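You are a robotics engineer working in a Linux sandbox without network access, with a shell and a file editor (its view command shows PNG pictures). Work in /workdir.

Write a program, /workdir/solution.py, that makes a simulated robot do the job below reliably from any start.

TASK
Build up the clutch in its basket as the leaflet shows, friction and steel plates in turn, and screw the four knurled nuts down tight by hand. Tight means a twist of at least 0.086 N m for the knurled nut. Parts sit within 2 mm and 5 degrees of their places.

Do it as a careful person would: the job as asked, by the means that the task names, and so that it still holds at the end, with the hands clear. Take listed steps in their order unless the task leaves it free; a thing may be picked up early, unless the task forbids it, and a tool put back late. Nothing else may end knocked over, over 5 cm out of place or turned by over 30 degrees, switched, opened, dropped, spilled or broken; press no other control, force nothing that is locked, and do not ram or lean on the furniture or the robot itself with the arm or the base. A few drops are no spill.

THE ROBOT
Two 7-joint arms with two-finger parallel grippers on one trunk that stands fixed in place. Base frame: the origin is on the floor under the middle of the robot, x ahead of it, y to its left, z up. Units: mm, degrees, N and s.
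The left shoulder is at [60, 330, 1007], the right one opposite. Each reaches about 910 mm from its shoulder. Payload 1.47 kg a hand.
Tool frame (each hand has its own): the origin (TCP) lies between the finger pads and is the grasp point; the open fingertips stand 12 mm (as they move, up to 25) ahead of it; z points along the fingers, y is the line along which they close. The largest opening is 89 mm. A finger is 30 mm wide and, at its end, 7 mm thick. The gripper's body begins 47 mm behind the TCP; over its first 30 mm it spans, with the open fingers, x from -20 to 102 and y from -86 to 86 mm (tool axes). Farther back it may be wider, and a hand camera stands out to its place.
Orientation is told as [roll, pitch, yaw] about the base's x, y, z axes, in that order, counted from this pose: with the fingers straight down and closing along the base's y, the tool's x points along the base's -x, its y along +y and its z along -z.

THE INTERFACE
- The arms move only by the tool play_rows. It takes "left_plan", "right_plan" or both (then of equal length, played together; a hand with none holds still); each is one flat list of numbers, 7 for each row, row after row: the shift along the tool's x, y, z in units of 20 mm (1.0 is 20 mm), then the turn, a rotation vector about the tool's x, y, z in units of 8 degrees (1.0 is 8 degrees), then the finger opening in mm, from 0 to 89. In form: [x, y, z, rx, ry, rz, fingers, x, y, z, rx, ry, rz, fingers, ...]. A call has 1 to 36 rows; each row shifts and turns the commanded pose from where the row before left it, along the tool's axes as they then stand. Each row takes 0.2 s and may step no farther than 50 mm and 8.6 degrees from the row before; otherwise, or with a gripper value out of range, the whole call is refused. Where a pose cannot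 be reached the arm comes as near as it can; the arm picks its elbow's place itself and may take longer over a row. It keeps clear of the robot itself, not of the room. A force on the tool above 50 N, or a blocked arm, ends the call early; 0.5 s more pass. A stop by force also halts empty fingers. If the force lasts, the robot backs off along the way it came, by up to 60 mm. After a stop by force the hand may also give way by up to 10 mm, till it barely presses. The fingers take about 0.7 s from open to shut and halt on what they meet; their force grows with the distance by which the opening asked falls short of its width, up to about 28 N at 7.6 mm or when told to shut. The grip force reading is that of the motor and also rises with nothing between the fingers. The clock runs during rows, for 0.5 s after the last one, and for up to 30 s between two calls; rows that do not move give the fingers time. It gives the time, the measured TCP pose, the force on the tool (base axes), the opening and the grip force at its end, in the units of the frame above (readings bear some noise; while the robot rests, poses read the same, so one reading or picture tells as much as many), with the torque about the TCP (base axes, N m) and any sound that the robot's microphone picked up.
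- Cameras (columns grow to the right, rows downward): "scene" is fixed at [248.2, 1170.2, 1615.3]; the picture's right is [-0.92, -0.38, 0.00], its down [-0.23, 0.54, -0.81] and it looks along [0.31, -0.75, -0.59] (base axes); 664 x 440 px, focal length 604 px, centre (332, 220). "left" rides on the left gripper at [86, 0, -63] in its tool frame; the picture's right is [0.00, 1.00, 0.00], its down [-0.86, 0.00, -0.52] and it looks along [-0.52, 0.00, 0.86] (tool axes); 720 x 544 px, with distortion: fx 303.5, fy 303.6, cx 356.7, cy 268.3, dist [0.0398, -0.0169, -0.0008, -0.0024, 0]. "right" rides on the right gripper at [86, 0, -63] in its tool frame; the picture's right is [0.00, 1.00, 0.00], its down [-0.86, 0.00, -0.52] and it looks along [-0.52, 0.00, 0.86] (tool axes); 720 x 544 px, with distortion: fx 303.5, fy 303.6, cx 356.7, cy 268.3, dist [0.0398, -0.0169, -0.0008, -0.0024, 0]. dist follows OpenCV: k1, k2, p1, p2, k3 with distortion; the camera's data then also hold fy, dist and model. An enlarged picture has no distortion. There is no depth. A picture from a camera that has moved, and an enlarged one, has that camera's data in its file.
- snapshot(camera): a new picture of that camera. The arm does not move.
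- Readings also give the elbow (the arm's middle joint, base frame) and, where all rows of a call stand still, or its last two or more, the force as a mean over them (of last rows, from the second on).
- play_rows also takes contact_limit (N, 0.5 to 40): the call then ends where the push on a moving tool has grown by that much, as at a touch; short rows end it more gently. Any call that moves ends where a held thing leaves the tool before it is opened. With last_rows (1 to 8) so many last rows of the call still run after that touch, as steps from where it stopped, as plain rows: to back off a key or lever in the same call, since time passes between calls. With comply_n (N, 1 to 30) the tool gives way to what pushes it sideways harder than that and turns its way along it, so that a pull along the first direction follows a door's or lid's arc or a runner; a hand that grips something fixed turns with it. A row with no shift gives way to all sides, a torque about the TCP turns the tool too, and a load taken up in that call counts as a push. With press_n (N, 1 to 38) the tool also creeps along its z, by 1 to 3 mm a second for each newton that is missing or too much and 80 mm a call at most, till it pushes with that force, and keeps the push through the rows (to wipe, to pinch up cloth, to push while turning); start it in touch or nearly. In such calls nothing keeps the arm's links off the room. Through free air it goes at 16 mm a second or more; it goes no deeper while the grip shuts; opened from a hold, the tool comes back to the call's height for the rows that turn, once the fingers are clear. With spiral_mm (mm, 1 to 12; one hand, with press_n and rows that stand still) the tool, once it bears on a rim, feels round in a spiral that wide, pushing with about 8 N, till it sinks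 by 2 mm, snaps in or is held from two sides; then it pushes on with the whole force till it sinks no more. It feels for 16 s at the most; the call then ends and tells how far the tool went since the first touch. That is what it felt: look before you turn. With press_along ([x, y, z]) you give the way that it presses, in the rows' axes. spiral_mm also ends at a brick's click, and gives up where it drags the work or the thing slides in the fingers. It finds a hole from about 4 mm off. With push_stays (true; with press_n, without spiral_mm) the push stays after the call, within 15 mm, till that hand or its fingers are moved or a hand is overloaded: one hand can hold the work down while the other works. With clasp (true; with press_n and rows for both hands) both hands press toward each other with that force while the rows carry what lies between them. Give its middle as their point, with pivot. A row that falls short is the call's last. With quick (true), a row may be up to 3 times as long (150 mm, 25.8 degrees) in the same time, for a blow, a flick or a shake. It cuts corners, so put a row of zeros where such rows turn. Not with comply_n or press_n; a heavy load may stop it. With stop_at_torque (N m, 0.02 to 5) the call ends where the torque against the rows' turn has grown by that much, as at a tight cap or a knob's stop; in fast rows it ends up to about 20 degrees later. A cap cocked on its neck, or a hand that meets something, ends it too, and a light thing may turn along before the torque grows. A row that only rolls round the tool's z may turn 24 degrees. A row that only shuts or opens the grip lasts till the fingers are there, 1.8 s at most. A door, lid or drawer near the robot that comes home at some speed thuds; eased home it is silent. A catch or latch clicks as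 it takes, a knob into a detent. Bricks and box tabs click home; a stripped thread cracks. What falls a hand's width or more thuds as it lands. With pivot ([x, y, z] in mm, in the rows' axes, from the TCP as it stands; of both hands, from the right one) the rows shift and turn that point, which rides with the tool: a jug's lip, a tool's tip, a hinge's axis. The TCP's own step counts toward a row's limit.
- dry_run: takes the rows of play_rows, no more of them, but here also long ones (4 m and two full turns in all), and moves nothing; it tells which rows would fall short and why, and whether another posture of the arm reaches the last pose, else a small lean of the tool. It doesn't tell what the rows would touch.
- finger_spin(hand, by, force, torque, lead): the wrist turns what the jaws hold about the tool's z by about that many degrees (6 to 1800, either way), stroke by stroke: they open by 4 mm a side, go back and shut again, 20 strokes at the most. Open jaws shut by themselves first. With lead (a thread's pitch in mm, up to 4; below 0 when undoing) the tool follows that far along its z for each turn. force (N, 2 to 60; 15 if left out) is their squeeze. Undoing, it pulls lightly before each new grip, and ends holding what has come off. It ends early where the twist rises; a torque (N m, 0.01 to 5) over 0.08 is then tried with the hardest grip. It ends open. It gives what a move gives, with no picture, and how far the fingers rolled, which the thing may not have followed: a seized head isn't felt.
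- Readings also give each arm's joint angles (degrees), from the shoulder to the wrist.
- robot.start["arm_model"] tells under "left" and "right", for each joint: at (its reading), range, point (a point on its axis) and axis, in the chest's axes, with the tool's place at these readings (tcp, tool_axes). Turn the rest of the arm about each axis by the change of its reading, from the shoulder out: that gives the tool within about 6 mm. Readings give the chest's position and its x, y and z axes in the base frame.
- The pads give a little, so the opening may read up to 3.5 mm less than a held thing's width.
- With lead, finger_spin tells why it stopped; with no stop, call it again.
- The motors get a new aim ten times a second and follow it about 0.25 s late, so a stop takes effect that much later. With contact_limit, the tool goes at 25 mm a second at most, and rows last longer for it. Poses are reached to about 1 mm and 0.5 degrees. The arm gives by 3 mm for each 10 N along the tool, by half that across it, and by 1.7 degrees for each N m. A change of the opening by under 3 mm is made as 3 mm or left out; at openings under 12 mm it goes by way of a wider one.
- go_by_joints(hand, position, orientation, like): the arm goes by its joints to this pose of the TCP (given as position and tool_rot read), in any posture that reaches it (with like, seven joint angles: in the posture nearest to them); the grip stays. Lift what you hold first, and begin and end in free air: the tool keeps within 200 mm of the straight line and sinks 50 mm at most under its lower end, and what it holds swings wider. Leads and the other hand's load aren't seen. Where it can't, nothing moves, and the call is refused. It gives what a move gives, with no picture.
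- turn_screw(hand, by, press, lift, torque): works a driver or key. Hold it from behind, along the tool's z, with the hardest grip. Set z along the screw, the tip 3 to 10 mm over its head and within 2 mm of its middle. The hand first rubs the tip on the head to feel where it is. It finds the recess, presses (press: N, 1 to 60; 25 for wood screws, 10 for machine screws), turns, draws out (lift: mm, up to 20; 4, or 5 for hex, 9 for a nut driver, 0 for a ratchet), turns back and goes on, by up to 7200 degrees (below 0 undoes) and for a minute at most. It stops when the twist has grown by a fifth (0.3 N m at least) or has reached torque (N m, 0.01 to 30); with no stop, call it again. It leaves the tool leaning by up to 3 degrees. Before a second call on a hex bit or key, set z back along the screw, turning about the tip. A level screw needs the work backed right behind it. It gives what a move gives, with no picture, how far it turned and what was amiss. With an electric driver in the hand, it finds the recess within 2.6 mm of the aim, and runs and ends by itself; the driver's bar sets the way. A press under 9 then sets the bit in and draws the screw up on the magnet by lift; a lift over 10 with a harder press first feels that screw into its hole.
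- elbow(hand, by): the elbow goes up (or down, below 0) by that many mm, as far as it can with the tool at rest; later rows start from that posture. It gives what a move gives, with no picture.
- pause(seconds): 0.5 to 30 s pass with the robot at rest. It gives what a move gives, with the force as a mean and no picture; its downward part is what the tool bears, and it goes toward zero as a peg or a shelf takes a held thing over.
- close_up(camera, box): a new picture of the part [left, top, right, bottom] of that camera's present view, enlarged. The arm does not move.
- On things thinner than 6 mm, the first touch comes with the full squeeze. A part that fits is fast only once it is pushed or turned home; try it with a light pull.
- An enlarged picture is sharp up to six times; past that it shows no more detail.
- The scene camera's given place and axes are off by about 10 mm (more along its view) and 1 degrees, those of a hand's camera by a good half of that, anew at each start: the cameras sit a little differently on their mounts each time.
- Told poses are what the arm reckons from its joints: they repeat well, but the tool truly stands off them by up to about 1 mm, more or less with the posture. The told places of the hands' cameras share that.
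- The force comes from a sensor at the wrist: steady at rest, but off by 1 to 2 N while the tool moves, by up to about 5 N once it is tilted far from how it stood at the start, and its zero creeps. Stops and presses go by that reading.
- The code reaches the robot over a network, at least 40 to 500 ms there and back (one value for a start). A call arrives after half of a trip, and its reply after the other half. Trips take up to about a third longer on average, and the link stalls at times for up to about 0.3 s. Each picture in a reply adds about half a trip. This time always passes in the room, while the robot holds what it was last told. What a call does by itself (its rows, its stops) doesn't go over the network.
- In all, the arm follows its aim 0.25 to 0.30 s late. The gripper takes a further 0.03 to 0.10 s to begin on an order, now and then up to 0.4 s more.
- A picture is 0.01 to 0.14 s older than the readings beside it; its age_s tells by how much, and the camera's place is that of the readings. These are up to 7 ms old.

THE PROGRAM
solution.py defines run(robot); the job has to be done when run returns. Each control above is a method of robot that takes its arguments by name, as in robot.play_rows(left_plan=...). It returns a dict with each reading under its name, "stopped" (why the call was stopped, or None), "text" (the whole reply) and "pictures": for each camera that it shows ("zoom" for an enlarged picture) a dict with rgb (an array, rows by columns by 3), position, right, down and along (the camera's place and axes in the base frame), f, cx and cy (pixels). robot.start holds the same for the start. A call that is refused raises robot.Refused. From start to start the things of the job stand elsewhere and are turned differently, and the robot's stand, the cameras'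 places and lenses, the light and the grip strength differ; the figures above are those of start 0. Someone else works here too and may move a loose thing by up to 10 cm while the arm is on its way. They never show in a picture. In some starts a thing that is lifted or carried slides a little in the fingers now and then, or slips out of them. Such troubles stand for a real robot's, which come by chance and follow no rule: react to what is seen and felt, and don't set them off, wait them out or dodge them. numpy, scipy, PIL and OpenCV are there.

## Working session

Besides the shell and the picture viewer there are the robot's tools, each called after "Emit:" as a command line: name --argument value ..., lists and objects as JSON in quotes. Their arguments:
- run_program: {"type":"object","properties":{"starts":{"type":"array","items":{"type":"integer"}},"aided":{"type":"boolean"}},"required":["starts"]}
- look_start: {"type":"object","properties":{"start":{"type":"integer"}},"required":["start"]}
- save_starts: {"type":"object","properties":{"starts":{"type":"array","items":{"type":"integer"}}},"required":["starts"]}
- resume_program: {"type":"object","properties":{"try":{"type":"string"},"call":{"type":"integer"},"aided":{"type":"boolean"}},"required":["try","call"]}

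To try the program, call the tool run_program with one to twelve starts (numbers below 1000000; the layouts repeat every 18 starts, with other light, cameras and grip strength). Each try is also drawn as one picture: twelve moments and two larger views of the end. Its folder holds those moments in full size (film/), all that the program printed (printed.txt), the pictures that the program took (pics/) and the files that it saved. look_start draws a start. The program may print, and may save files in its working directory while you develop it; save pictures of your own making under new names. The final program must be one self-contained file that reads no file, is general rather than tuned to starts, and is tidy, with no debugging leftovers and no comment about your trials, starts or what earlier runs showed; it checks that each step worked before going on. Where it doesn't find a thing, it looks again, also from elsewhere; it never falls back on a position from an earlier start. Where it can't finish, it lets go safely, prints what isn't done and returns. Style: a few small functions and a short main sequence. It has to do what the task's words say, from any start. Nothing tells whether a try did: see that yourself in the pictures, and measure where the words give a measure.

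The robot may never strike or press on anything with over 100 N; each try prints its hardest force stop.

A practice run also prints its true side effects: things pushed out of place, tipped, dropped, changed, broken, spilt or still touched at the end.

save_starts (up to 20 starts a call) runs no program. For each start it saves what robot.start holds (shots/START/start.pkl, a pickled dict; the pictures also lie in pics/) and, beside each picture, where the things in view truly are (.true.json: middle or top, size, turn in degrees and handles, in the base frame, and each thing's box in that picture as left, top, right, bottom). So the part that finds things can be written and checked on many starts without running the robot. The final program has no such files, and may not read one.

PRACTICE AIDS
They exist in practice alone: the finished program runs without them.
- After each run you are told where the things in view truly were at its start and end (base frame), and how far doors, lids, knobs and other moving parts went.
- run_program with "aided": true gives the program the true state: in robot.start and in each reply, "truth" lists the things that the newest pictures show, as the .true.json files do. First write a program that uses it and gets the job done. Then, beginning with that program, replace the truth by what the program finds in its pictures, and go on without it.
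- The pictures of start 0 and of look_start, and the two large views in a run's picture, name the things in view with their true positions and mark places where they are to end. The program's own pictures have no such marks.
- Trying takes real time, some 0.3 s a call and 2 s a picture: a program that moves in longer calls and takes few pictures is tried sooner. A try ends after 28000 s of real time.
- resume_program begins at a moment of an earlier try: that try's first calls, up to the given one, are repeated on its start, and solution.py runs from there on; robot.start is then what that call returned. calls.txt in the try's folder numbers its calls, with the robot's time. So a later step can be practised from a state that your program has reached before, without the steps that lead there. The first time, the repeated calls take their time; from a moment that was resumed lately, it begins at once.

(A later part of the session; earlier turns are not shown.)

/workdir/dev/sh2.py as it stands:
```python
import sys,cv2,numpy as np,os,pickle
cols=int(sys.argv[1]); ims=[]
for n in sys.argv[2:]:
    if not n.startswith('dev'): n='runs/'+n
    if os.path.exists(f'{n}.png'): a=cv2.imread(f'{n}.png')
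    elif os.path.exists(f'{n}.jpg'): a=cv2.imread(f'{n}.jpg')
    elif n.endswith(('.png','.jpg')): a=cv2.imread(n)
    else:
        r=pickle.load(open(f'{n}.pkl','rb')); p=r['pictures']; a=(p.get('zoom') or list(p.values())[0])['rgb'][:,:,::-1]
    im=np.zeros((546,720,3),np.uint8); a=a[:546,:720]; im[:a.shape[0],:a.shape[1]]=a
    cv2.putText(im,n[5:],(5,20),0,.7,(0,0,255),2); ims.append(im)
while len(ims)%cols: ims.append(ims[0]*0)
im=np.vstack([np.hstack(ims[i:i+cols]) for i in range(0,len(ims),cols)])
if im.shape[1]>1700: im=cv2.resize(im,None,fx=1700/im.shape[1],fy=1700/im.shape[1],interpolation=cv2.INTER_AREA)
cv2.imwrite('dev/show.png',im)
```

```bash
cd /workdir; sed -n '/== the hub/,$p' runs/032_start0/log.txt | grep -v "spot v[0-9]* \(friction\|steel\|pressure\|basket\|hub\)" | cut -c1-230 | tail -n +10 | head -150
```

```text
[  68  121.0]   near v26 nut [[609, 81], [607, 121], [611, 41], [652, 123]]
[  70  127.0]    l lower [39.6] -> 0.0 [652.3  82.3 790.5  -0.    0.1] err [-0.5  -0.32  0.05] F [-0.4  0.2 -0.1] w 24.1 0.0
[  72  129.7]    l jaws [0.0] -> 15.9 [652.8  82.2 787.3  -0.    0.1] err [ 0.   -0.62 -0.05] F [-0.3  0.2  0.1] w 15.9 28.0
[  76  139.1]    l lower [40.0, 2.0] -> -0.1 [583.8 273.5 770.  -39.7  59.9] err [-0.09 -0.05 -0.16] F [-1.  -0.3 -0.1] w 15.9 27.8
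[  79  141.4]    l jaws [24.0] -> 24.4 [583.7 273.5 770.1 -39.7  59.9] err [-0.19 -0.05 -0.06] F [-1.3 -0.4  0.3] w 24.4 0.0
[  83  146.4]   TRUTH [([605.0, 257.0, 746.0], -128.0, 72)]
[  86  151.7]   spot v28 spring [[697, 44, 758], [653, 42, 758], [697, 29, 758]]
[  86  151.7]   spot v28 nut [[609, 41, 758], [652, -362, 758]]
[  86  151.7]   spot v28 lifter [[735, -313, 742], [635, -313, 742]]
[  86  151.7]   spot v28 fallen lifter [[577, -185, 758], [591, -66, 758], [571, -212, 758], [595, -49, 758]]
[  89  177.3]   spot v29 lifter [[606, 270, 742], [824, 233, 742], [739, 232, 742]]
[  89  177.3]   spot v29 fallen lifter [[728, 418, 758]]
[  91  202.0]   spot v30 spring [[697, 84, 758], [696, 124, 758], [698, 44, 758], [655, 42, 758]]
[  91  202.0]   spot v30 nut [[607, 121, 758], [610, 41, 758], [609, 81, 758], [651, 123, 758]]
[  91  202.0]   spot v30 lifter [[697, 84, 742], [606, 254, 742], [698, 43, 742], [693, 124, 742], [582, 311, 742], [742, 97, 742], [826, 99, 742], [742, 221, 742]]
[  91  202.0]   spot v30 fallen lifter [[752, 211, 758], [608, 254, 758], [623, 309, 758], [653, 330, 758], [787, 227, 758]]
[  93  226.2]   spot v31 fallen lifter [array([600.12, 260.48, 739.66, 137.  ,   0.  ])] off [ 10.27  -0.17 -18.  ] [0.4, 0.23, 0.23]
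[  95  230.6]   spot v32 lifter's hole [] off  [0.31, 0.29]
[  97  233.0]   spot v33 lifter's hole [] off  [0.33, 0.31]
[  99  236.0]   spot v34 lifter's hole [] off  [0.29, 0.29]
[  99  236.0] !! TROUBLE the lifter's hole was not found
[ 102  241.6]   spot v35 spring [[697, 44, 758], [695, 84, 758], [653, 42, 758], [657, 31, 758], [699, 32, 758], [697, 69, 758]]
[ 102  241.6]   spot v35 nut [[609, 41, 758], [607, 81, 758]]
[ 102  241.6]   spot v35 lifter [[738, 86, 742], [636, -312, 742], [737, -312, 742], [822, 86, 742]]
[ 102  241.6]   spot v35 fallen lifter [[592, -63, 758], [578, -183, 758], [788, -79, 758], [723, 71, 758], [573, -209, 758]]
[ 105  268.0]   spot v36 fallen lifter [[655, 393, 758], [587, 485, 758], [726, 249, 758], [517, 311, 758], [611, 276, 758], [519, 260, 758]]
[ 107  292.1]   spot v37 spring [[699, 44, 758], [696, 124, 758], [697, 84, 758], [654, 43, 758]]
[ 107  292.1]   spot v37 nut [[611, 41, 758], [609, 81, 758], [651, 123, 758], [608, 121, 758]]
[ 107  292.1]   spot v37 lifter [[697, 83, 742], [696, 124, 742], [825, 219, 742], [742, 223, 742]]
[ 107  292.1]   spot v37 fallen lifter [[656, 334, 758], [824, 102, 758], [727, 154, 758], [741, 199, 758], [853, 153, 758], [747, 114, 758], [609, 256, 758]]
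[ 109  315.7]   spot v38 fallen lifter [] off  [0.05, 0.05, 0.04]
[ 111  319.7]   spot v39 fallen lifter [] off  [0.0, 0.0]
[ 113  324.4]   spot v40 fallen lifter [] off  [0.28, 0.25, 0.23]
[ 115  329.1]   spot v41 fallen lifter [] off  [0.29, 0.17, 0.13]
[ 117  333.0]   spot v42 fallen lifter [array([600.09, 260.41, 739.66, 137.19,   0.  ])] off [ 10.     2.45 -18.  ] [0.41, 0.23, 0.22]
[ 119  337.4]   spot v43 lifter's hole [] off  [0.33, 0.3]
[ 121  339.9]   spot v44 lifter's hole [] off  [0.31, 0.29]
[ 123  342.8]   spot v45 lifter's hole [] off  [0.31, 0.29]
[ 123  342.8] !! TROUBLE the lifter's hole was not found
[ 126  348.4]   spot v46 spring [[695, 83, 758], [697, 44, 758], [653, 42, 758], [698, 32, 758], [657, 31, 758]]
[ 126  348.4]   spot v46 nut [[608, 80, 758], [609, 41, 758]]
[ 126  348.4]   spot v46 lifter [[738, 86, 742], [639, -312, 742], [737, -312, 742]]
[ 126  348.4]   spot v46 fallen lifter [[578, -182, 758], [788, -79, 758], [592, -63, 758], [723, 71, 758], [573, -209, 758], [515, -130, 758]]
[ 129  375.4]   spot v47 fallen lifter [[655, 393, 758], [727, 249, 758], [622, 432, 758], [587, 486, 758], [572, 390, 758], [731, 420, 758]]
[ 131  399.8]   spot v48 spring [[699, 44, 758], [655, 43, 758], [696, 124, 758], [697, 84, 758]]
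[ 131  399.8]   spot v48 nut [[611, 41, 758], [609, 82, 758], [607, 121, 758], [651, 123, 758]]
[ 131  399.8]   spot v48 lifter [[696, 83, 742], [608, 256, 742], [742, 222, 742], [823, 220, 742], [656, 45, 742], [696, 125, 742]]
[ 131  399.8]   spot v48 fallen lifter [[741, 199, 758], [853, 153, 758], [824, 102, 758], [656, 333, 758], [726, 153, 758]]
[ 134  426.4]   spot v49 spring [[697, 44, 758], [653, 42, 758]]
[ 134  426.4]   spot v49 nut [[609, 41, 758], [652, -362, 758]]
[ 134  426.4]   spot v49 lifter [[735, -313, 742], [635, -313, 742], [636, -373, 742]]
[ 137  437.0]   spot v50 lifter [[606, 270, 742], [824, 233, 742], [739, 232, 742]]
[ 139  446.5]   spot v51 spring [[697, 85, 758], [695, 124, 758], [698, 44, 758], [654, 43, 758]]
[ 139  446.5]   spot v51 nut [[651, 123, 758], [607, 121, 758], [609, 82, 758], [610, 42, 758]]
[ 139  446.5]   spot v51 lifter [[693, 124, 742], [698, 44, 742], [606, 254, 742], [742, 97, 742], [582, 311, 742]]
[ 141  455.3]   spot v52 spring [array([654.12,  42.39, 757.66,   0.  ,   0.  ]), array([653.83,  42.54, 757.66,   0.  ,   0.  ])] off [ 1.21  0.45 -0.  ] [0.73, 0.6, 0.45]
[ 142  455.3]   near v53 spring [[654, 43], [697, 84], [698, 44], [654, 43]]
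[ 142  455.3]   near v53 nut [[610, 41], [609, 81], [653, 43]]
[ 144  461.1]    l lower [33.0] -> 0.2 [654.3   42.5  800.2    0.1    0.14] err [-0.03 -0.4   0.2 ] F [-0.8 -0.6 -0.2] w 22.3 0.1
[ 146  463.9]    l jaws [0.0] -> 14.8 [654.5   42.7  797.4    0.1    0.22] err [0.37 0.3  0.4 ] F [-0.7 -0.2  0.1] w 14.8 27.9
[ 150  473.0]    l lower [40.0, 2.0] -> 0.2 [619.2 240.  769.6   0.2  60. ] err [0.53 0.26 0.15] F [-1.4 -0.4  0.1] w 14.8 27.8
[ 153  475.3]    l jaws [24.0] -> 23.5 [619.2 240.  769.7   0.2  60. ] err [0.53 0.26 0.25] F [-1.4 -0.7  0.3] w 23.5 0.1
[ 157  480.1]   TRUTH [([637.0, 241.0, 747.0], -92.0, 90), ([695.0, 124.0, 770.0], -88.0, 0), ([697.0, 84.0, 770.0], -88.0, 0), ([698.0, 44.0, 770.0], -88.0, 0)]
[ 160  485.5]   spot v55 spring [[697, 44, 758], [696, 29, 758]]
[ 160  485.5]   spot v55 nut [[609, 41, 758], [686, -357, 758]]
[ 160  485.5]   spot v55 lifter [[635, -313, 742], [735, -312, 742]]
[ 160  485.5]   spot v55 fallen spring [[697, 46, 758], [606, -116, 758], [759, -134, 758], [756, -158, 758], [739, -131, 758], [603, -141, 758], [736, -156, 758]]
[ 163  502.2]   spot v56 lifter [[606, 270, 742], [824, 233, 742], [739, 232, 742]]
[ 163  502.2]   spot v56 fallen spring [[642, 251, 758]]
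[ 165  516.8]   spot v57 spring [[695, 124, 758], [697, 84, 758], [698, 44, 758], [650, 229, 758]]
[ 165  516.8]   spot v57 nut [[610, 41, 758], [609, 81, 758], [607, 122, 758], [651, 123, 758]]
[ 165  516.8]   spot v57 lifter [[693, 124, 742], [698, 43, 742], [606, 254, 742], [582, 311, 742], [742, 97, 742], [742, 221, 742]]
[ 165  516.8]   spot v57 fallen spring [[643, 234, 758]]
[ 167  531.2]   spot v58 fallen spring [array([636.36, 240.76, 739.66,  -2.16,   0.  ])] off [ -5.05 -10.48 -18.  ] [0.57, 0.25, 0.07]
[ 168  531.2]   near v59 spring []
[ 168  531.2]   near v59 nut []
[ 170  539.3]    l lower [61.5] -> -0.2 [636.7  240.7  768.3   -2.3    0.32] err [ 0.13 -0.11 -0.25] F [-0.7 -0.5 -0.1] w 22.3 0.0
[ 172  542.1]    l jaws [0.0] -> 14.5 [636.4  240.4  765.7   -1.9    0.14] err [ 0.03 -0.31  0.25] F [-0.7 -0.6  0.1] w 14.5 28.2
[ 177  553.7]    l lower [61.6] -> 0.1 [611.7 216.6 768.5  75.3   0.3] err [ 0.13 -0.14  0.08] F [-0.8 -0.7  0.1] w 14.5 27.7
[ 179  556.3]    l jaws [20.5] -> 20.3 [612.1  216.5  765.6   75.3    0.41] err [ 0.44 -0.22  0.08] F [-0.8 -0.5  0. ] w 20.3 0.1
[ 182  561.5]   spot v60 fallen spring [array([612.11, 216.19, 739.66,  75.42,   0.  ]), array([612.1 , 216.19, 739.66,  75.49,   0.  ])] off [-0.33 -0.94  0.67] [0.6, 0.6, 0.58]
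[ 184  570.6]    l lower [62.0] -> -0.5 [616.9 230.5 769.7  75.3  10. ] err [ 0.74 -0.34 -0.52] F [-0.7 -0.6  0. ] w 23.5 0.1
[ 186  573.4]    l jaws [0.0] -> 14.5 [615.9 231.  767.3  75.3  10. ] err [-0.09  0.03  0.04] F [-0.7 -0.7  0.2] w 14.5 27.3
[ 190  583.9]    STOP stopped in row 12 (left hand): the force on the tool changed by as much as was asked; the commanded pose now lies on the row's line, as far along as t
[ 190  583.9]    l lower [50.0, 3.0] -> 1.0 [601.6 218.7 774.4 -11.7  60.2] err [-0.19 -0.26  0.02] F [-1.2 -1.2  0.9] w 14.5 27.5
[ 192  583.9]    J [ 34.3  48.7 -25.  138.3  -5.2 -64.3  21. ]
[ 193  586.3]    l jaws [20.5] -> 20.9 [601.6 218.7 774.4 -11.7  60.2] err [-0.19 -0.26  0.02] F [-1.5 -1.   0.5] w 20.9 0.1
[ 196  590.9]   spot v61 spring [array([609.54, 216.35, 739.66,   0.  ,   0.  ])] off [ -1.75  -0.4  -18.  ] [0.7, 0.38, 0.25]
[ 196  590.9] RESULT spring True
[ 197  590.9]   TRUTH [([610.0, 217.0, 752.0], -112.0, 180), ([695.0, 124.0, 770.0], -88.0, 0), ([697.0, 84.0, 770.0], -88.0, 0), ([698.0, 44.0, 770.0], -88.0, 0)]
[ 199  593.3]   spot v62 spring [array([609.74, 216.4 , 739.66,   0.  ,   0.  ])] off [ -1.54  -0.35 -18.  ] [0.67, 0.37, 0.25]
[ 200  593.3]   near v63 spring [[610, 217], [609, 217]]
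[ 200  593.3]   near v63 nut []
[ 202  599.8]    l lower [52.1] -> 0.2 [602.7 216.7 781.4  -0.1  15.6] err [-0.3  -0.19  0.13] F [-0.8 -0.9  0.4] w 23.5 0.1
[ 204  602.6]    l jaws [0.0] -> 14.8 [603.4 216.3 777.8  -0.   16.2] err [ 0.33 -0.1  -0.27] F [-1.2 -0.7  0.1] w 14.8 28.2
[ 208  610.9]    l lower [34.5] -> 0.4 [648.3  41.8 798.8  -0.   16.2] err [ 0.49 -0.24  0.39] F [-0.7 -1.1  0.1] w 14.8 27.6
[ 210  613.5]    l jaws [21.0] -> 20.3 [648.2  42.1 795.8  -0.   16.2] err [ 0.46 -0.14  0.02] F [-0.8 -1.1  0.1] w 20.3 0.1
[ 214  621.6]   spot v64 spring [[697, 44, 758], [653, 41, 758]]
[ 214  621.6]   spot v64 nut [[609, 41, 758], [652, -362, 758]]
[ 214  621.6]   spot v64 lifter [[635, -313, 742], [735, -313, 742]]
[ 217  632.4]   spot v65 lifter [[606, 270, 742], [824, 233, 742], [646, 383, 742], [739, 232, 742]]
[ 219  641.7]   spot v66 spring [[697, 84, 758], [696, 124, 758], [698, 44, 758], [655, 42, 758]]
[ 219  641.7]   spot v66 nut [[610, 41, 758], [609, 81, 758], [608, 121, 758], [651, 123, 758]]
[ 219  641.7]   spot v66 lifter [[697, 84, 742], [698, 43, 742], [742, 97, 742], [582, 311, 742], [654, 41, 742], [606, 254, 742], [742, 221, 742]]
[ 221  650.2]   spot v67 nut [array([607.52, 121.18, 757.66,   0.  ,   0.  ]), array([607.64, 120.67, 757.66,   0.  ,   0.  ])] off [-0.   -0.32 -0.  ] [0.62, 0.49, 0.47]
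[ 222  650.2]   near v68 spring []
[ 222  650.2]   near v68 nut [[609, 81], [608, 122], [608, 122], [652, 123]]
[ 224  656.2]    l lower [37.9] -> 0.0 [607.9  121.1  792.2   -0.2    0.42] err [ 0.32 -0.24  0.04] F [-0.6 -0.8 -0.3] w 23.5 0.1
[ 226  659.0]    l jaws [0.0] -> 15.9 [607.4  120.8  788.9   -0.1    0.22] err [-0.09 -0.34 -0.16] F [-0.7 -0.6 -0.1] w 15.9 27.9
[ 230  667.4]    STOP stopped in row 8 (left hand): the force on the tool changed by as much as was asked; the commanded pose now lies on the row's line, as far along as th
[ 230  667.4]    l lower [40.0, 2.0] -> 11.3 [592.3 238.7 780.8  29.8  59.9] err [ 0.91 -1.1  -0.16] F [-1.8 -1.   1.1] w 15.9 28.0
[ 233  669.8]    l jaws [24.0] -> 24.1 [591.8 239.8 781.   29.7  59.9] err [ 0.41 -0.    0.04] F [-1.8 -0.7  1.2] w 24.1 0.4
[ 237  674.5]   TRUTH [([591.0, 238.0, 747.0], 37.0, 180), ([609.0, 81.0, 765.0], -178.0, 0)]
[ 240  679.8]   spot v70 spring [[697, 44, 758], [653, 41, 758], [696, 29, 758]]
[ 240  679.8]   spot v70 nut [[609, 41, 758]]
[ 240  679.8]   spot v70 lifter [[635, -313, 742], [735, -313, 742]]
[ 240  679.8]   spot v70 fallen nut [[609, 40, 758]]
[ 243  700.6]   spot v71 spring [[610, 283, 758]]
[ 243  700.6]   spot v71 nut [[597, 248, 758]]
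[ 243  700.6]   spot v71 lifter [[739, 232, 742], [823, 232, 742]]
[ 243  700.6]   spot v71 fallen nut [[597, 249, 758], [514, 363, 758]]
[ 245  720.4]   spot v72 spring [[696, 124, 758], [697, 84, 758], [699, 44, 758], [655, 41, 758]]
[ 245  720.4]   spot v72 nut [[609, 81, 758], [610, 41, 758], [598, 232, 758], [651, 123, 758]]
[ 245  720.4]   spot v72 lifter [[604, 256, 742], [699, 43, 742], [742, 97, 742], [582, 311, 742], [742, 221, 742]]
[ 245  720.4]   spot v72 fallen nut [[695, 124, 758], [599, 231, 758]]
[ 247  740.3]   spot v73 fallen nut [] off  [0.32, 0.31, 0.29]
[ 249  745.7]   spot v74 fallen nut [array([608.87, 257.34, 757.66,  46.65,   0.  ]), array([ 600.13,  249.58,  739.66, -133.2 ,    0.  ])] off [12.58 -6.21 -0.  ] [0.52, 0.52, 0.49]
[ 250  745.7]   near v75 spring []
[ 250  745.7]   near v75 nut [[592, 239]]
[ 252  755.4]    l lower [43.5] -> 0.0 [615.6 264.  786.5  46.7   0.1] err [-0.29 -0.45  0.01] F [-0.8 -0.7 -0.1] w 23.5 0.1
[ 254  758.2]    l jaws [0.0] -> 0.0 [615.4 264.7 783.4  46.7   0.1] err [-0.35  0.11 -0.09] F [-1.  -0.7  0.1] w 0.0 22.8
[ 254  758.2] !! TROUBLE the fingers did not close on the fallen nut
[ 255  760.0]    l jaws [22.0] -> 22.0 [615.5 264.7 783.5  46.7   0.1] err [-0.25  0.11  0.01] F [-0.9 -0.7 -0.1] w 22.0 0.1
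[ 259  766.9]   spot v76 spring [[653, 41, 758], [696, 84, 758], [697, 44, 758], [699, 32, 758], [658, 30, 758], [697, 69, 758]]
[ 259  766.9]   spot v76 nut [[608, 80, 758], [609, 41, 758]]
[ 259  766.9]   spot v76 lifter [[738, 86, 742], [637, -312, 742], [737, -312, 742]]
[ 259  766.9]   spot v76 fallen nut [[609, 79, 758], [605, 28, 758]]
[ 262  788.4]   spot v77 nut [[599, 251, 758]]
[ 262  788.4]   spot v77 fallen nut [[605, 260, 758], [599, 251, 758]]
[ 264  806.8]   spot v78 spring [[696, 124, 758], [698, 44, 758], [655, 41, 758], [697, 84, 758]]
[ 264  806.8]   spot v78 nut [[609, 81, 758], [610, 41, 758], [651, 123, 758], [600, 234, 758]]
[ 264  806.8]   spot v78 lifter [[697, 83, 742], [606, 258, 742], [824, 219, 742], [742, 222, 742], [742, 98, 742]]
[ 264  806.8]   spot v78 fallen nut [[608, 37, 758], [764, 297, 758]]
[ 266  823.5]   spot v79 fallen nut [array([608.88, 258.6 , 739.66,  46.8 ,   0.  ]), array([ 602.04,  251.29,  739.66, -133.24,    0.  ])] off [ -4.24  -0.72 -18.  ] [0.6, 0.46, 0.44]
[ 267  823.5]   near v80 spring []
[ 267  823.5]   near v80 nut [[592, 240]]
[ 269  833.0]    STOP stopped in row 13 (left hand): the force on the tool changed by as much as was asked; the commanded pose now lies on the row's line, as far along as t
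[ 269  833.0]    l lower [61.5] -> 12.2 [616.1 265.9 780.8  46.9   0.1] err [ 0.22  0.1  -0.15] F [-0.7 -1.   0.2] w 23.5 0.0
[ 269  833.0] !! TROUBLE the fingers met something above the fallen nut
[ 272  838.8]   spot v81 spring [[696, 84, 758], [697, 44, 758], [654, 41, 758], [658, 30, 758], [699, 32, 758]]
```

```bash
cd /workdir; python3 dev/sh2.py 3 032_start0/d031 032_start0/d032 032_start0/d058 032_start0/stand_60 032_start0/d074 032_start0/d079
```

```text
(no output)
```

View /workdir/dev/show.png

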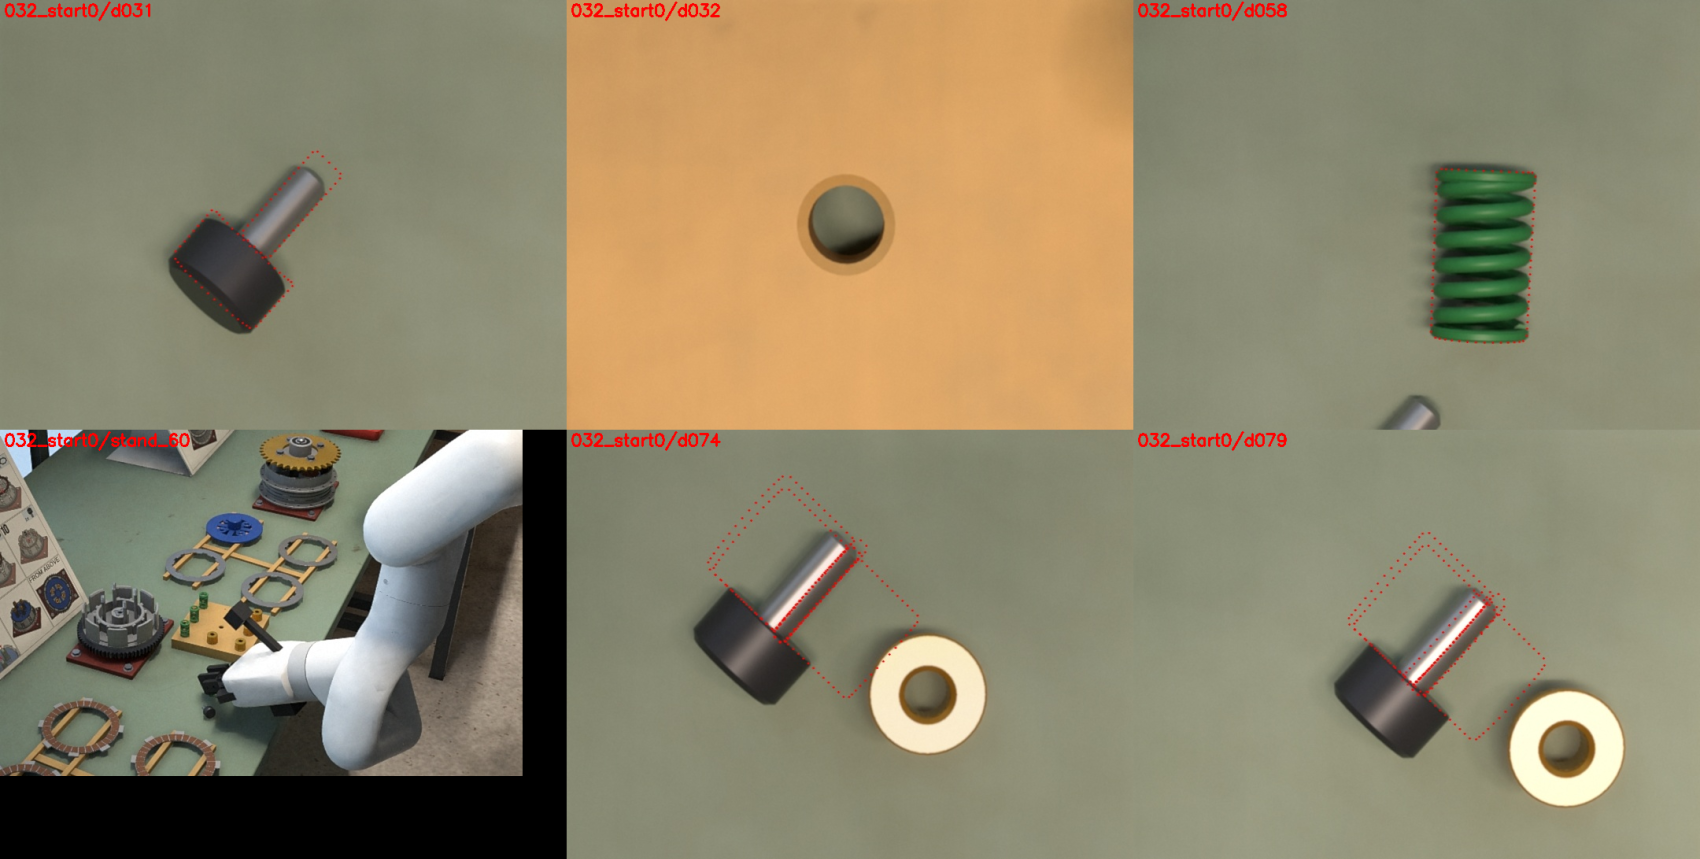

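```bash
cd /workdir; for s in 3 14; do echo "--- $s"; sed -n '/== the hub/,$p' runs/032_start$s/log.txt | grep -v "spot v[0-9]* [a-z ]* \[\[\|near v" | cut -c1-220 | tail -n +10 | head -90; done
```

```text
--- 3
[  62  101.8]    l jaws [66.0] -> 66.3 [784.3 159.9 827.5 -44.7  12. ] err [-0.12 -0.01  0.07] F [-0.5  0.   0.4] w 66.3 0.0
[  65  105.3]   spot v24 hub [array([784.95, 159.5 , 774.52,   0.47,   0.01]), array([784.96, 159.5 , 774.51,   0.47,   0.02])] off [ 0.25  0.03 -1.6 ] [0.89, 0.89]
[  67  107.8]   spot v25 lifter [array([651.82,  64.15, 741.36,   0.  ,   0.  ]), array([651.82,  64.15, 741.36,   0.  ,   0.  ])] off [-0.5   0.16 -0.  ] [0.69, 0.69, 0.6]
[  70  112.9]    l lower [39.6] -> -0.1 [651.9  64.2 789.7   0.1   0.1] err [-0.01  0.21 -0.13] F [-0.3  0.1  0.2] w 24.0 0.1
[  72  115.3]    l jaws [0.0] -> 15.9 [652.   64.2 786.6   0.1   0. ] err [ 0.19  0.01 -0.13] F [-0.2 -0.2  0.5] w 15.9 21.0
[  76  123.7]    l lower [40.0, 2.0] -> 0.0 [579.  260.3 769.3  -0.2  59.8] err [0.3  0.4  0.02] F [-0.9 -0.1  0.6] w 15.9 21.1
[  79  125.4]    l jaws [24.0] -> 23.7 [578.9 260.3 769.4  -0.2  59.8] err [0.2  0.4  0.12] F [-1.2 -0.2  0.9] w 23.7 0.0
[  83  129.7]   TRUTH [([601.0, 262.0, 748.0], -92.0, 90)]
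[  93  209.5]   spot v31 fallen lifter [] off  [0.3, 0.3, 0.24]
[  95  213.0]   spot v32 fallen lifter [] off  [0.28, 0.26, 0.24]
[  97  216.9]   spot v33 fallen lifter [] off  [0.34, 0.32, 0.24]
[  99  220.4]   spot v34 fallen lifter [] off  [0.32, 0.32, 0.31]
[ 101  224.4]   spot v35 fallen lifter [] off  [0.32, 0.27, 0.03]
[ 103  227.7]   spot v36 fallen lifter [array([593.06, 262.3 , 739.06, 176.98,   0.  ])] off [  7.2   12.43 -18.  ] [0.69, 0.39, 0.27]
[ 105  231.8]   spot v37 lifter's hole [array([652.1 ,  64.74, 757.06,   0.  ,   0.  ]), array([652.11,  64.67, 757.06,   0.  ,   0.  ])] off [ 0.28  0.59 -0.  ] [0.35, 0.35]
[ 108  238.5]    l lower [61.5] -> 0.1 [592.2 262.7 767.6  -3.    0.3] err [-0.48  0.04  0.07] F [-0.4  0.3  0.1] w 24.3 0.0
[ 110  241.0]    l jaws [0.0] -> 15.6 [593.2 261.8 766.2  -3.    0.2] err [ 0.14 -0.53  1.27] F [-0.7  0.1  2.9] w 15.6 21.2
[ 115  252.5]    l lower [60.0] -> -0.2 [ 603.   205.9  769.3 -105.     0.1] err [ 0.04 -0.47 -0.21] F [-0.3  0.2  0.1] w 15.6 20.7
[ 117  254.9]    l jaws [22.0] -> 21.6 [ 603.1  205.9  766.3 -104.9    0.1] err [-0.03 -0.33 -0.21] F [-0.2  0.   0.4] w 21.6 0.1
[ 120  260.5]   spot v39 fallen lifter [array([602.36, 206.21, 738.85,  75.92,   0.  ]), array([602.34, 206.22, 739.07,  75.65,   0.  ])] off [-0.41  1.25  0.  ] [0.63, 0.63, 0.63]
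[ 122  269.6]    l lower [62.1] -> 0.2 [606.3 220.3 769.6  75.9  10. ] err [ 0.12 -0.61  0.22] F [-0.2  0.3  0.3] w 24.3 0.0
[ 124  271.8]    l jaws [0.0] -> 15.6 [607.8 220.7 768.6  75.9  10.2] err [ 1.7  -0.31  2.18] F [0.3 0.4 3.7] w 15.6 20.9
[ 127  279.3]    TEXT left hand out of reach, approached as far as the arm can: row 16 (row 16: joint 5 at its end (1 is at the shoulder); short by 28.0 mm and 0.0 degrees)
[ 127  279.3] !! TROUBLE the left arm was stopped on its way
[ 130  289.9]    l lower [62.2] -> 0.2 [605.9 221.1 770.   75.9   9.9] err [-0.43  0.05  0.22] F [-0.1  0.1  0.2] w 15.6 21.1
[ 132  292.3]    l jaws [22.0] -> 21.9 [606.6 221.  768.2  75.9  10. ] err [ 0.48 -0.02  1.76] F [ 0.2 -0.1  3.7] w 21.9 0.5
[ 143  372.9]   spot v43 fallen lifter [] off  [0.25, 0.24, 0.22]
[ 145  376.5]   spot v44 fallen lifter [] off  [0.28, 0.26, 0.23]
[ 147  380.4]   spot v45 fallen lifter [] off  [0.33, 0.32, 0.28]
[ 149  383.9]   spot v46 fallen lifter [] off  [0.36, 0.33, 0.32]
[ 151  387.3]   spot v47 fallen lifter [] off  [0.38, 0.36, 0.35]
[ 153  391.0]   spot v48 fallen lifter [] off  [0.24, 0.24, 0.23]
[ 155  395.8]   spot v49 fallen lifter [array([601.96, 206.44, 739.06,  76.51,   0.  ]), array([602.48, 206.74, 757.06,  76.4 ,   0.  ])] off [ -0.02   8.26 -18.  ] [0.65, 0.4, 0.23]
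[ 157  399.8]   spot v50 lifter's hole [array([651.98,  64.91, 757.06,   0.  ,   0.  ]), array([652.01,  64.88, 757.06,   0.  ,   0.  ])] off [ 0.17  0.76 -0.  ] [0.37, 0.35]
[ 160  407.8]    l lower [61.5] -> 0.1 [602.2  206.4  768.    76.5    0.36] err [0.09 0.09 0.09] F [-0.1  0.2  0.1] w 23.7 0.0
[ 162  410.2]    l jaws [0.0] -> 15.6 [602.5 206.4 766.1  76.5   0.1] err [ 0.57 -0.05  1.19] F [-0.1  0.5  2.4] w 15.6 21.1
[ 167  422.2]    l lower [60.1] -> -0.2 [604.5 206.8 769.4  75.    0.1] err [ 0.48  0.57 -0.18] F [-0.5  0.3  0. ] w 15.6 21.1
[ 169  424.6]    l jaws [22.0] -> 21.6 [604.4 206.2 766.1  75.    0.1] err [ 0.18  0.02 -0.28] F [-0.3  0.3  0.4] w 21.6 0.1
[ 172  429.4]   spot v52 fallen lifter [array([603.95, 206.43, 739.07,  75.17,   0.  ]), array([603.95, 206.43, 738.85,  75.16,   0.  ])] off [ 0.21 -0.24  0.22] [0.68, 0.67, 0.67]
[ 175  440.0]    l lower [61.9] -> 0.2 [607.9 221.4 769.8  75.2   9.9] err [0.01 0.31 0.23] F [-0.4  0.1  0.3] w 24.3 0.1
[ 177  442.4]    l jaws [0.0] -> 15.6 [608.5 221.3 768.3  75.2   9.8] err [0.68 0.08 1.59] F [-0.7  0.5  2.6] w 15.6 20.9
[ 180  449.0]    TEXT left hand out of reach, approached as far as the arm can: row 16 (row 16: joint 5 at its end (1 is at the shoulder); short by 24.0 mm and 0.0 degrees)
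[ 180  449.0] !! TROUBLE the left arm was stopped on its way
[ 183  458.8]    l lower [62.0] -> 0.3 [608.4 221.4 770.7  75.1   9.8] err [0.44 0.16 0.23] F [-0.3  0.   0.1] w 15.6 20.7
[ 185  461.2]    l jaws [22.0] -> 21.6 [608.4 221.4 768.2  75.1   9.8] err [0.56 0.18 1.48] F [-1.   0.1  2.6] w 21.6 0.0
[ 204  571.7]   spot v59 spring [array([654.09,  25.04, 757.06,  -0.  ,   0.  ])] off [-2.27 -0.25  0.  ] [0.52, 0.31, 0.29]
[ 207  576.6]    l lower [33.0] -> -0.3 [653.8  24.9 799.   -0.2   0.1] err [-0.1  -0.13 -0.3 ] F [-0.5  0.6  0. ] w 22.8 0.1
[ 209  578.8]    l jaws [0.0] -> 14.7 [653.9  24.9 795.9   0.    0.1] err [-0.2  -0.13 -0.6 ] F [-0.4  0.3 -0.2] w 14.7 20.5
[ 213  587.0]    l lower [40.0, 2.0] -> 0.3 [621.6 229.5 769.3  30.   60. ] err [0.01 0.17 0.35] F [-1.1  0.7 -0.2] w 14.7 21.3
[ 216  588.6]    l jaws [24.0] -> 24.0 [621.7 229.5 769.3  30.   60. ] err [0.11 0.17 0.35] F [-1.2  0.8  0.3] w 24.0 0.1
[ 220  593.1]   TRUTH [([635.0, 238.0, 747.0], -64.0, 90), ([694.0, 107.0, 770.0], -87.0, 0), ([696.0, 67.0, 770.0], -87.0, 0), ([698.0, 28.0, 770.0], -87.0, 0)]
[ 230  641.3]   spot v65 fallen spring [array([635.19, 238.22, 739.06,  26.28,   0.  ])] off [ -9.71  -6.8  -18.  ] [0.48, 0.29, 0.12]
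[ 233  648.9]    l lower [61.5] -> 0.3 [634.7 238.3 768.3  26.3   0. ] err [-0.32 -0.02  0.28] F [-0.6  0.6  0. ] w 22.8 0.0
[ 235  651.6]    l jaws [0.0] -> 14.4 [635.1  238.3  766.1   26.3    0.14] err [-0.1   0.11  1.18] F [-0.6  0.4  2.5] w 14.4 21.3
[ 240  662.1]    STOP stopped in row 12 (left hand): the force on the tool changed by as much as was asked; the commanded pose now lies on the row's line, as far along as t
[ 240  662.1]    l lower [60.1] -> 12.6 [603.7 205.9 781.7  74.9   0.1] err [ 0.12 -0.37  0.04] F [-0.5  0.   0.4] w 14.4 21.0
[ 241  663.5]    l jaws [20.5] -> 20.7 [603.8 205.9 781.7  74.9   0.1] err [ 0.22 -0.37  0.04] F [-0.5  0.2 -0.2] w 20.7 0.1
[ 243  668.3]    TEXT heard: thud, thud, thud, thud
[ 244  668.3]   spot v67 fallen spring [] off  [0.34, 0.34, 0.31]
[ 244  668.3] !! TROUBLE the fallen spring has rolled away
[ 254  717.3]   spot v71 fallen spring [] off  [0.33, 0.33, 0.32]
[ 256  720.0]   spot v72 fallen spring [] off  [0.48, 0.32, 0.3]
[ 256  720.0] NOT FOUND
[ 258  723.3]   spot v73 nut [array([605.76, 103.21, 757.06,   0.  ,   0.  ]), array([606.25, 102.82, 739.07,  -0.  ,   0.  ])] off [-0.62  0.79 -0.  ] [0.48, 0.43, 0.42]
[ 261  728.4]    l lower [37.9] -> 0.4 [605.4 102.9 791.8   0.1   0.1] err [-0.18 -0.21  0.37] F [-0.6  0.3 -0.3] w 25.5 0.0
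[ 263  730.8]    l jaws [0.0] -> 15.9 [606.1  103.3  788.7    0.1    0.14] err [0.32 0.09 0.27] F [-0.5 -0.1  0. ] w 15.9 20.7
[ 267  739.2]    l lower [40.0, 2.0] -> 0.5 [593.9 263.3 770.  -39.9  59.9] err [-0.06 -0.46  0.44] F [-1.6 -0.4  0.5] w 15.9 21.0
[ 270  740.9]    l jaws [24.0] -> 24.0 [593.8 263.3 770.  -39.9  59.9] err [-0.16 -0.46  0.44] F [-1.7 -0.5  0.8] w 24.0 0.0
[ 274  745.3]   TRUTH [([606.0, 257.0, 748.0], -126.0, 92), ([608.0, 63.0, 765.0], -177.0, 0)]
[ 284  802.8]   spot v79 fallen nut [array([605.86, 257.15, 739.06, 138.94,   0.  ]), array([606.39, 258.6 , 757.06, 139.86,   0.  ])] off [-12.84  -1.77 -18.  ] [0.6, 0.48, 0.38]
[ 287  811.9]    l lower [61.5] -> -0.5 [606.   257.   767.4  -41.3    0.22] err [-0.14 -0.04 -0.5 ] F [-0.8  0.3 -0.2] w 23.7 0.1
[ 289  814.3]    l jaws [0.0] -> 16.8 [606.4 257.3 766.2 -40.7   0.1] err [0.56 0.14 1.3 ] F [0.1 1.4 2.2] w 16.8 20.6
[ 294  825.6]    STOP stopped in row 12 (left hand): the force on the tool changed by as much as was asked; the commanded pose now lies on the row's line, as far along as t
[ 294  825.6]    l lower [60.0] -> 11.5 [ 604.3   205.8   781.   -104.6     0.14] err [0.37 0.3  0.  ] F [-0.7  0.2 -0.3] w 16.8 21.0
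[ 295  827.0]    l jaws [22.0] -> 21.6 [ 604.3   205.9   781.   -104.6     0.14] err [0.37 0.4  0.  ] F [-1.   0.2 -0.4] w 21.6 0.0
[ 298  832.6]   spot v81 fallen nut [array([605.39, 205.12, 738.85, 166.35,   0.  ]), array([605.38, 205.13, 739.06, 166.26,   0.  ])] off [-0.67 -1.96 -0.  ] [0.58, 0.57, 0.51]
[ 298  832.6] !! TROUBLE the fallen nut lies out of reach
[ 308  890.7]   spot v85 fallen nut [array([604.19, 206.02, 757.06,  77.2 ,   0.  ]), array([604.58, 205.9 , 739.06,  77.31,   0.  ])] off [-3.85  1.75  0.  ] [0.63, 0.56, 0.54]
[ 311  899.8]    l lower [43.5] -> 0.7 [603.8 206.  786.6  77.4   0.2] err [-0.16 -0.12  0.71] F [-1.   0.2 -0.1] w 23.7 0.2
[ 313  902.2]    l jaws [0.0] -> 16.5 [604.2 206.  783.4  77.4   0.2] err [ 0.04 -0.07  0.51] F [-1.1  0.3 -0.4] w 16.5 20.4
[ 318  913.5]    STOP stopped in row 12 (left hand): the force on the tool changed by as much as was asked; the commanded pose now lies on the row's line, as far along as t
[ 318  913.5]    l lower [60.8] -> 14.3 [604.1  206.   783.4   75.     0.22] err [ 0.63 -0.39 -0.19] F [-1.1  0.4  0.3] w 16.5 21.1
[ 319  914.9]    l jaws [22.0] -> 21.6 [604.   206.   783.4   75.     0.22] err [ 0.53 -0.39 -0.19] F [-0.8  0.5 -0.1] w 21.6 0.0
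[ 322  919.5]   spot v87 fallen nut [array([604.76, 205.67, 739.06, 164.37,   0.  ]), array([604.77, 205.67, 738.85, 164.32,   0.  ])] off [-0.3  -1.22  0.22] [0.58, 0.57, 0.55]
[ 322  919.5] !! TROUBLE the fallen nut lies out of reach
[ 339 1006.3] end real 1548
--- 14
[  67  116.8]   spot v24 hub [array([784.44, 158.34, 774.63,  -0.39,   0.14]), array([784.44, 158.34, 774.63,  -0.39,   0.14])] off [-0.1  -0.29 -1.33] [0.86, 0.86]
[  69  119.7]   spot v25 lifter [array([586.74,  76.43, 741.81,   0.  ,   0.  ]), array([586.74,  76.44, 741.81,   0.  ,   0.  ])] off [-0.1  -0.47 -0.  ] [0.9, 0.88, 0.69]
[  72  125.5]    l lower [39.6] -> -0.0 [586.8   76.9  790.3    0.1    0.22] err [-0.    0.32 -0.04] F [0.2 0.  0.5] w 24.3 0.0
[  74  128.1]    l jaws [0.0] -> 16.0 [586.7   76.9  787.4    0.1    0.22] err [0.   0.42 0.16] F [ 0.2 -0.1  0.4] w 16.0 24.7
[  78  137.0]    l lower [40.0, 2.0] -> -0.4 [581.6 250.3 769.2  30.1  59.9] err [ 0.15  0.65 -0.46] F [0.5 0.1 0. ] w 16.0 25.0
[  81  139.0]    l jaws [24.0] -> 24.3 [581.6 250.1 769.3  30.2  59.9] err [ 0.15  0.45 -0.36] F [0.4 0.  0.2] w 24.3 0.0
[  85  143.8]   TRUTH [([599.0, 265.0, 748.0], -62.0, 90)]
[  95  223.7]   spot v31 fallen lifter [] off  [0.26, 0.22, 0.22]
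[  97  227.4]   spot v32 fallen lifter [] off  [0.26, 0.22, 0.08]
[  99  231.1]   spot v33 fallen lifter [array([ 591.62,  260.49,  739.51, -151.36,    0.  ])] off [  9.32   6.63 -18.  ] [0.58, 0.27, 0.2]
[ 101  235.5]   spot v34 lifter's hole [array([586.87,  76.62, 757.51,   0.  ,   0.  ])] off [ 0.13  0.19 -0.  ] [0.37, 0.33]
[ 104  243.1]    l lower [61.5] -> 0.7 [592.7 260.5 768.8  28.4   0.1] err [ 0.82 -0.05  0.65] F [0.2 0.2 0.2] w 23.7 0.1
[ 106  245.5]    l jaws [0.0] -> 15.7 [591.8 260.8 765.9  28.4   0.1] err [0.23 0.3  0.55] F [-0.1  0.2  0.5] w 15.7 25.5
[ 111  258.0]    l lower [60.9] -> 0.4 [ 631.2   211.9   769.6  -105.2     0.41] err [ 0.4  -0.29  0.4 ] F [0.1 0.2 0. ] w 15.7 24.9
[ 113  260.4]    l jaws [22.0] -> 21.8 [ 631.3  212.2  766.  -105.2    0.1] err [0.61 0.07 0.  ] F [0.7 0.1 0.3] w 21.8 0.0
[ 116  266.3]   spot v36 fallen lifter [array([630.74, 211.09, 739.51,  73.58,   0.  ]), array([630.73, 211.07, 739.1 ,  73.54,   0.  ])] off [-1.28 -0.45  0.41] [0.7, 0.69, 0.69]
[ 118  275.8]    l lower [61.9] -> 0.3 [635.5 226.1 770.3  73.7   9.9] err [0.27 0.46 0.34] F [0.2 0.3 0.5] w 24.3 0.0
[ 120  278.4]    l jaws [0.0] -> 0.0 [635.3 225.7 767.4  73.7  10.3] err [0.26 0.   0.28] F [-0.2 -0.6  1.9] w 0.0 19.8
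[ 120  278.4] !! TROUBLE the fingers did not close on the fallen lifter
[ 121  279.9]    l jaws [22.0] -> 21.8 [635.4 226.1 768.3  73.7  10.2] err [0.36 0.4  1.18] F [0.3 1.2 2.6] w 21.8 0.1
[ 132  361.1]   spot v40 fallen lifter [] off  [0.1, 0.07, 0.07]
[ 134  365.2]   spot v41 fallen lifter [] off  [0.35, 0.22, 0.15]
[ 136  368.8]   spot v42 fallen lifter [] off  [0.31, 0.25, 0.25]
[ 138  372.6]   spot v43 fallen lifter [] off  [0.32, 0.23, 0.23]
[ 140  376.8]   spot v44 fallen lifter [] off  [0.35, 0.33, 0.25]
[ 142  380.4]   spot v45 fallen lifter [] off  [0.34, 0.22, 0.21]
[ 144  386.4]   spot v46 fallen lifter [] off  [0.28, 0.27, 0.27]
[ 146  391.6]   spot v47 fallen lifter [] off  [0.31, 0.31, 0.3]
[ 148  395.2]   spot v48 fallen lifter [] off  [0.32, 0.3, 0.28]
[ 150  400.5]   spot v49 fallen lifter [] off  [0.17, 0.16, 0.14]
[ 152  404.3]   spot v50 fallen lifter [] off  [0.26, 0.2, 0.19]
[ 154  409.5]   spot v51 fallen lifter [] off  [0.35, 0.34, 0.0]
[ 156  414.8]   spot v52 fallen lifter [] off  [0.23, 0.14, 0.12]
[ 158  419.8]   spot v53 fallen lifter [] off  [0.32, 0.2, 0.17]
[ 160  424.3]   spot v54 fallen lifter [] off  [0.31, 0.23, 0.21]
[ 162  428.2]   spot v55 fallen lifter [] off  [0.37, 0.34, 0.31]
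[ 164  432.8]   spot v56 fallen lifter [] off  [0.29, 0.28, 0.16]
[ 166  437.0]   spot v57 fallen lifter [] off  [0.35, 0.33, 0.0]
[ 168  440.8]   spot v58 fallen lifter [] off  [0.29, 0.24, 0.17]
[ 170  445.1]   spot v59 fallen lifter [] off  [0.17, 0.16, 0.07]
[ 172  449.2]   spot v60 fallen lifter [] off  [0.35, 0.3, 0.28]
[ 174  454.6]   spot v61 fallen lifter [] off  [0.21, 0.21, 0.16]
[ 176  459.5]   spot v62 fallen lifter [] off  [0.17, 0.17, 0.06]
[ 178  463.5]   spot v63 fallen lifter [] off  [0.37, 0.29, 0.21]
[ 180  467.1]   spot v64 fallen lifter [] off  [0.29, 0.26, 0.22]
[ 182  471.2]   spot v65 fallen lifter [] off  [0.32, 0.28, 0.1]
[ 184  475.9]   spot v66 fallen lifter [] off  [0.24, 0.19, 0.19]
[ 186  480.5]   spot v67 fallen lifter [] off  [0.37, 0.37, 0.31]
[ 187  485.9]    TEXT left hand out of reach, approached as far as the arm can: row 13 (row 13: the arm would meet the other arm; short by 14.0 mm and 0.0 degrees)
[ 187  485.9] !! TROUBLE the left arm was stopped on its way
[ 188  486.8]    TEXT left hand out of reach, approached as far as the arm can: row 1 (row 1: the arm would meet the other arm; short by 22.0 mm and 0.0 degrees)
[ 188  486.8] !! TROUBLE the left arm was stopped on its way
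[ 189  487.8]    TEXT left hand out of reach, approached as far as the arm can: row 1 (row 1: the arm would meet the other arm; short by 22.0 mm and 0.0 degrees)
[ 189  487.8] !! TROUBLE the left arm was stopped on its way
[ 189  487.8] Traceback (most recent call last):
  File "solution.py", line 1186, in run
    try: _run(robot)
         ~~~~^^^^^^^
  File "solution.py", line 1062, in run
    work.busy.stand_by()
    ~~~~~~~~~~~~~~~~~~^^
  File "solution.py", line 446, in stand_by
    self.travel(hand_pose((520, 370 * self.sign, 1000), 0, 0), 900, rest=0)
    ~~~~~~~~~~~^^^^^^^^^^^^^^^^^^^^^^^^^^^^^^^^^^^^^^^^^^^^^^^^^^^^^^^^^^^^
  File "solution.py", line 413, in travel
    self.go(*[p for p, q in ((start, self.aim), (end, pose)) if p[2, 3] > q[2, 3] + .5], pose, **how)
    ~~~~~~~^^^^^^^^^^^^^^^^^^^^^^^^^^^^^^^^^^^^^^^^^^^^^^^^^^^^^^^^^^^^^^^^^^^^^^^^^^^^^^^^^^^^^^^^^^
  File "solution.py", line 406, in go
    raise Trouble(f'the {self.side} arm was stopped on its way')
<run_path>.Trouble: the left arm was stopped on its way

[ 189  487.8] end real 726
```

```bash
cd /workdir; grep -n "spot v7[678]" runs/032_start3/log.txt | cut -c1-200; python3 dev/sh2.py 2 032_start0/v057 032_start3/v078 032_start14/v039 032_start3/d079
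```

```text
212:[ 277  749.7]   spot v76 steel plate [[658, -76, 748], [636, -215, 748], [800, -99, 748]]
213:[ 277  749.7]   spot v76 pressure plate [[778, -237, 749]]
214:[ 277  749.7]   spot v76 spring [[700, 27, 757], [699, 13, 757], [698, 50, 757]]
215:[ 277  749.7]   spot v76 nut [[612, 23, 757]]
216:[ 277  749.7]   spot v76 lifter [[637, -313, 741], [737, -314, 741], [640, -370, 741]]
217:[ 280  770.2]   spot v77 friction plate [[757, 374, 748], [753, 514, 750], [609, 511, 750], [612, 371, 749]]
218:[ 280  770.2]   spot v77 lifter [[656, 362, 741], [716, 355, 741], [571, 368, 741], [609, 216, 741], [654, 355, 741], [789, 494, 741], [571, 377, 741], [716, 395, 741], [825, 232, 741], [713, 491,
219:[ 280  770.2]   spot v77 fallen nut [[613, 268, 757]]
220:[ 282  786.7]   spot v78 basket [[785, 160, 778]]
221:[ 282  786.7]   spot v78 steel plate [[657, -77, 750]]
222:[ 282  786.7]   spot v78 spring [[695, 107, 757], [697, 66, 757], [699, 26, 757]]
223:[ 282  786.7]   spot v78 nut [[650, 104, 757], [609, 62, 757], [611, 22, 757]]
224:[ 282  786.7]   spot v78 lifter [[694, 106, 741], [697, 66, 741], [792, 347, 741], [742, 96, 741], [823, 99, 741], [742, 222, 741], [759, 322, 741]]
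225:[ 282  786.7]   spot v78 fallen nut [[612, 250, 757], [694, 108, 757], [651, 105, 757], [608, 17, 757]]
```

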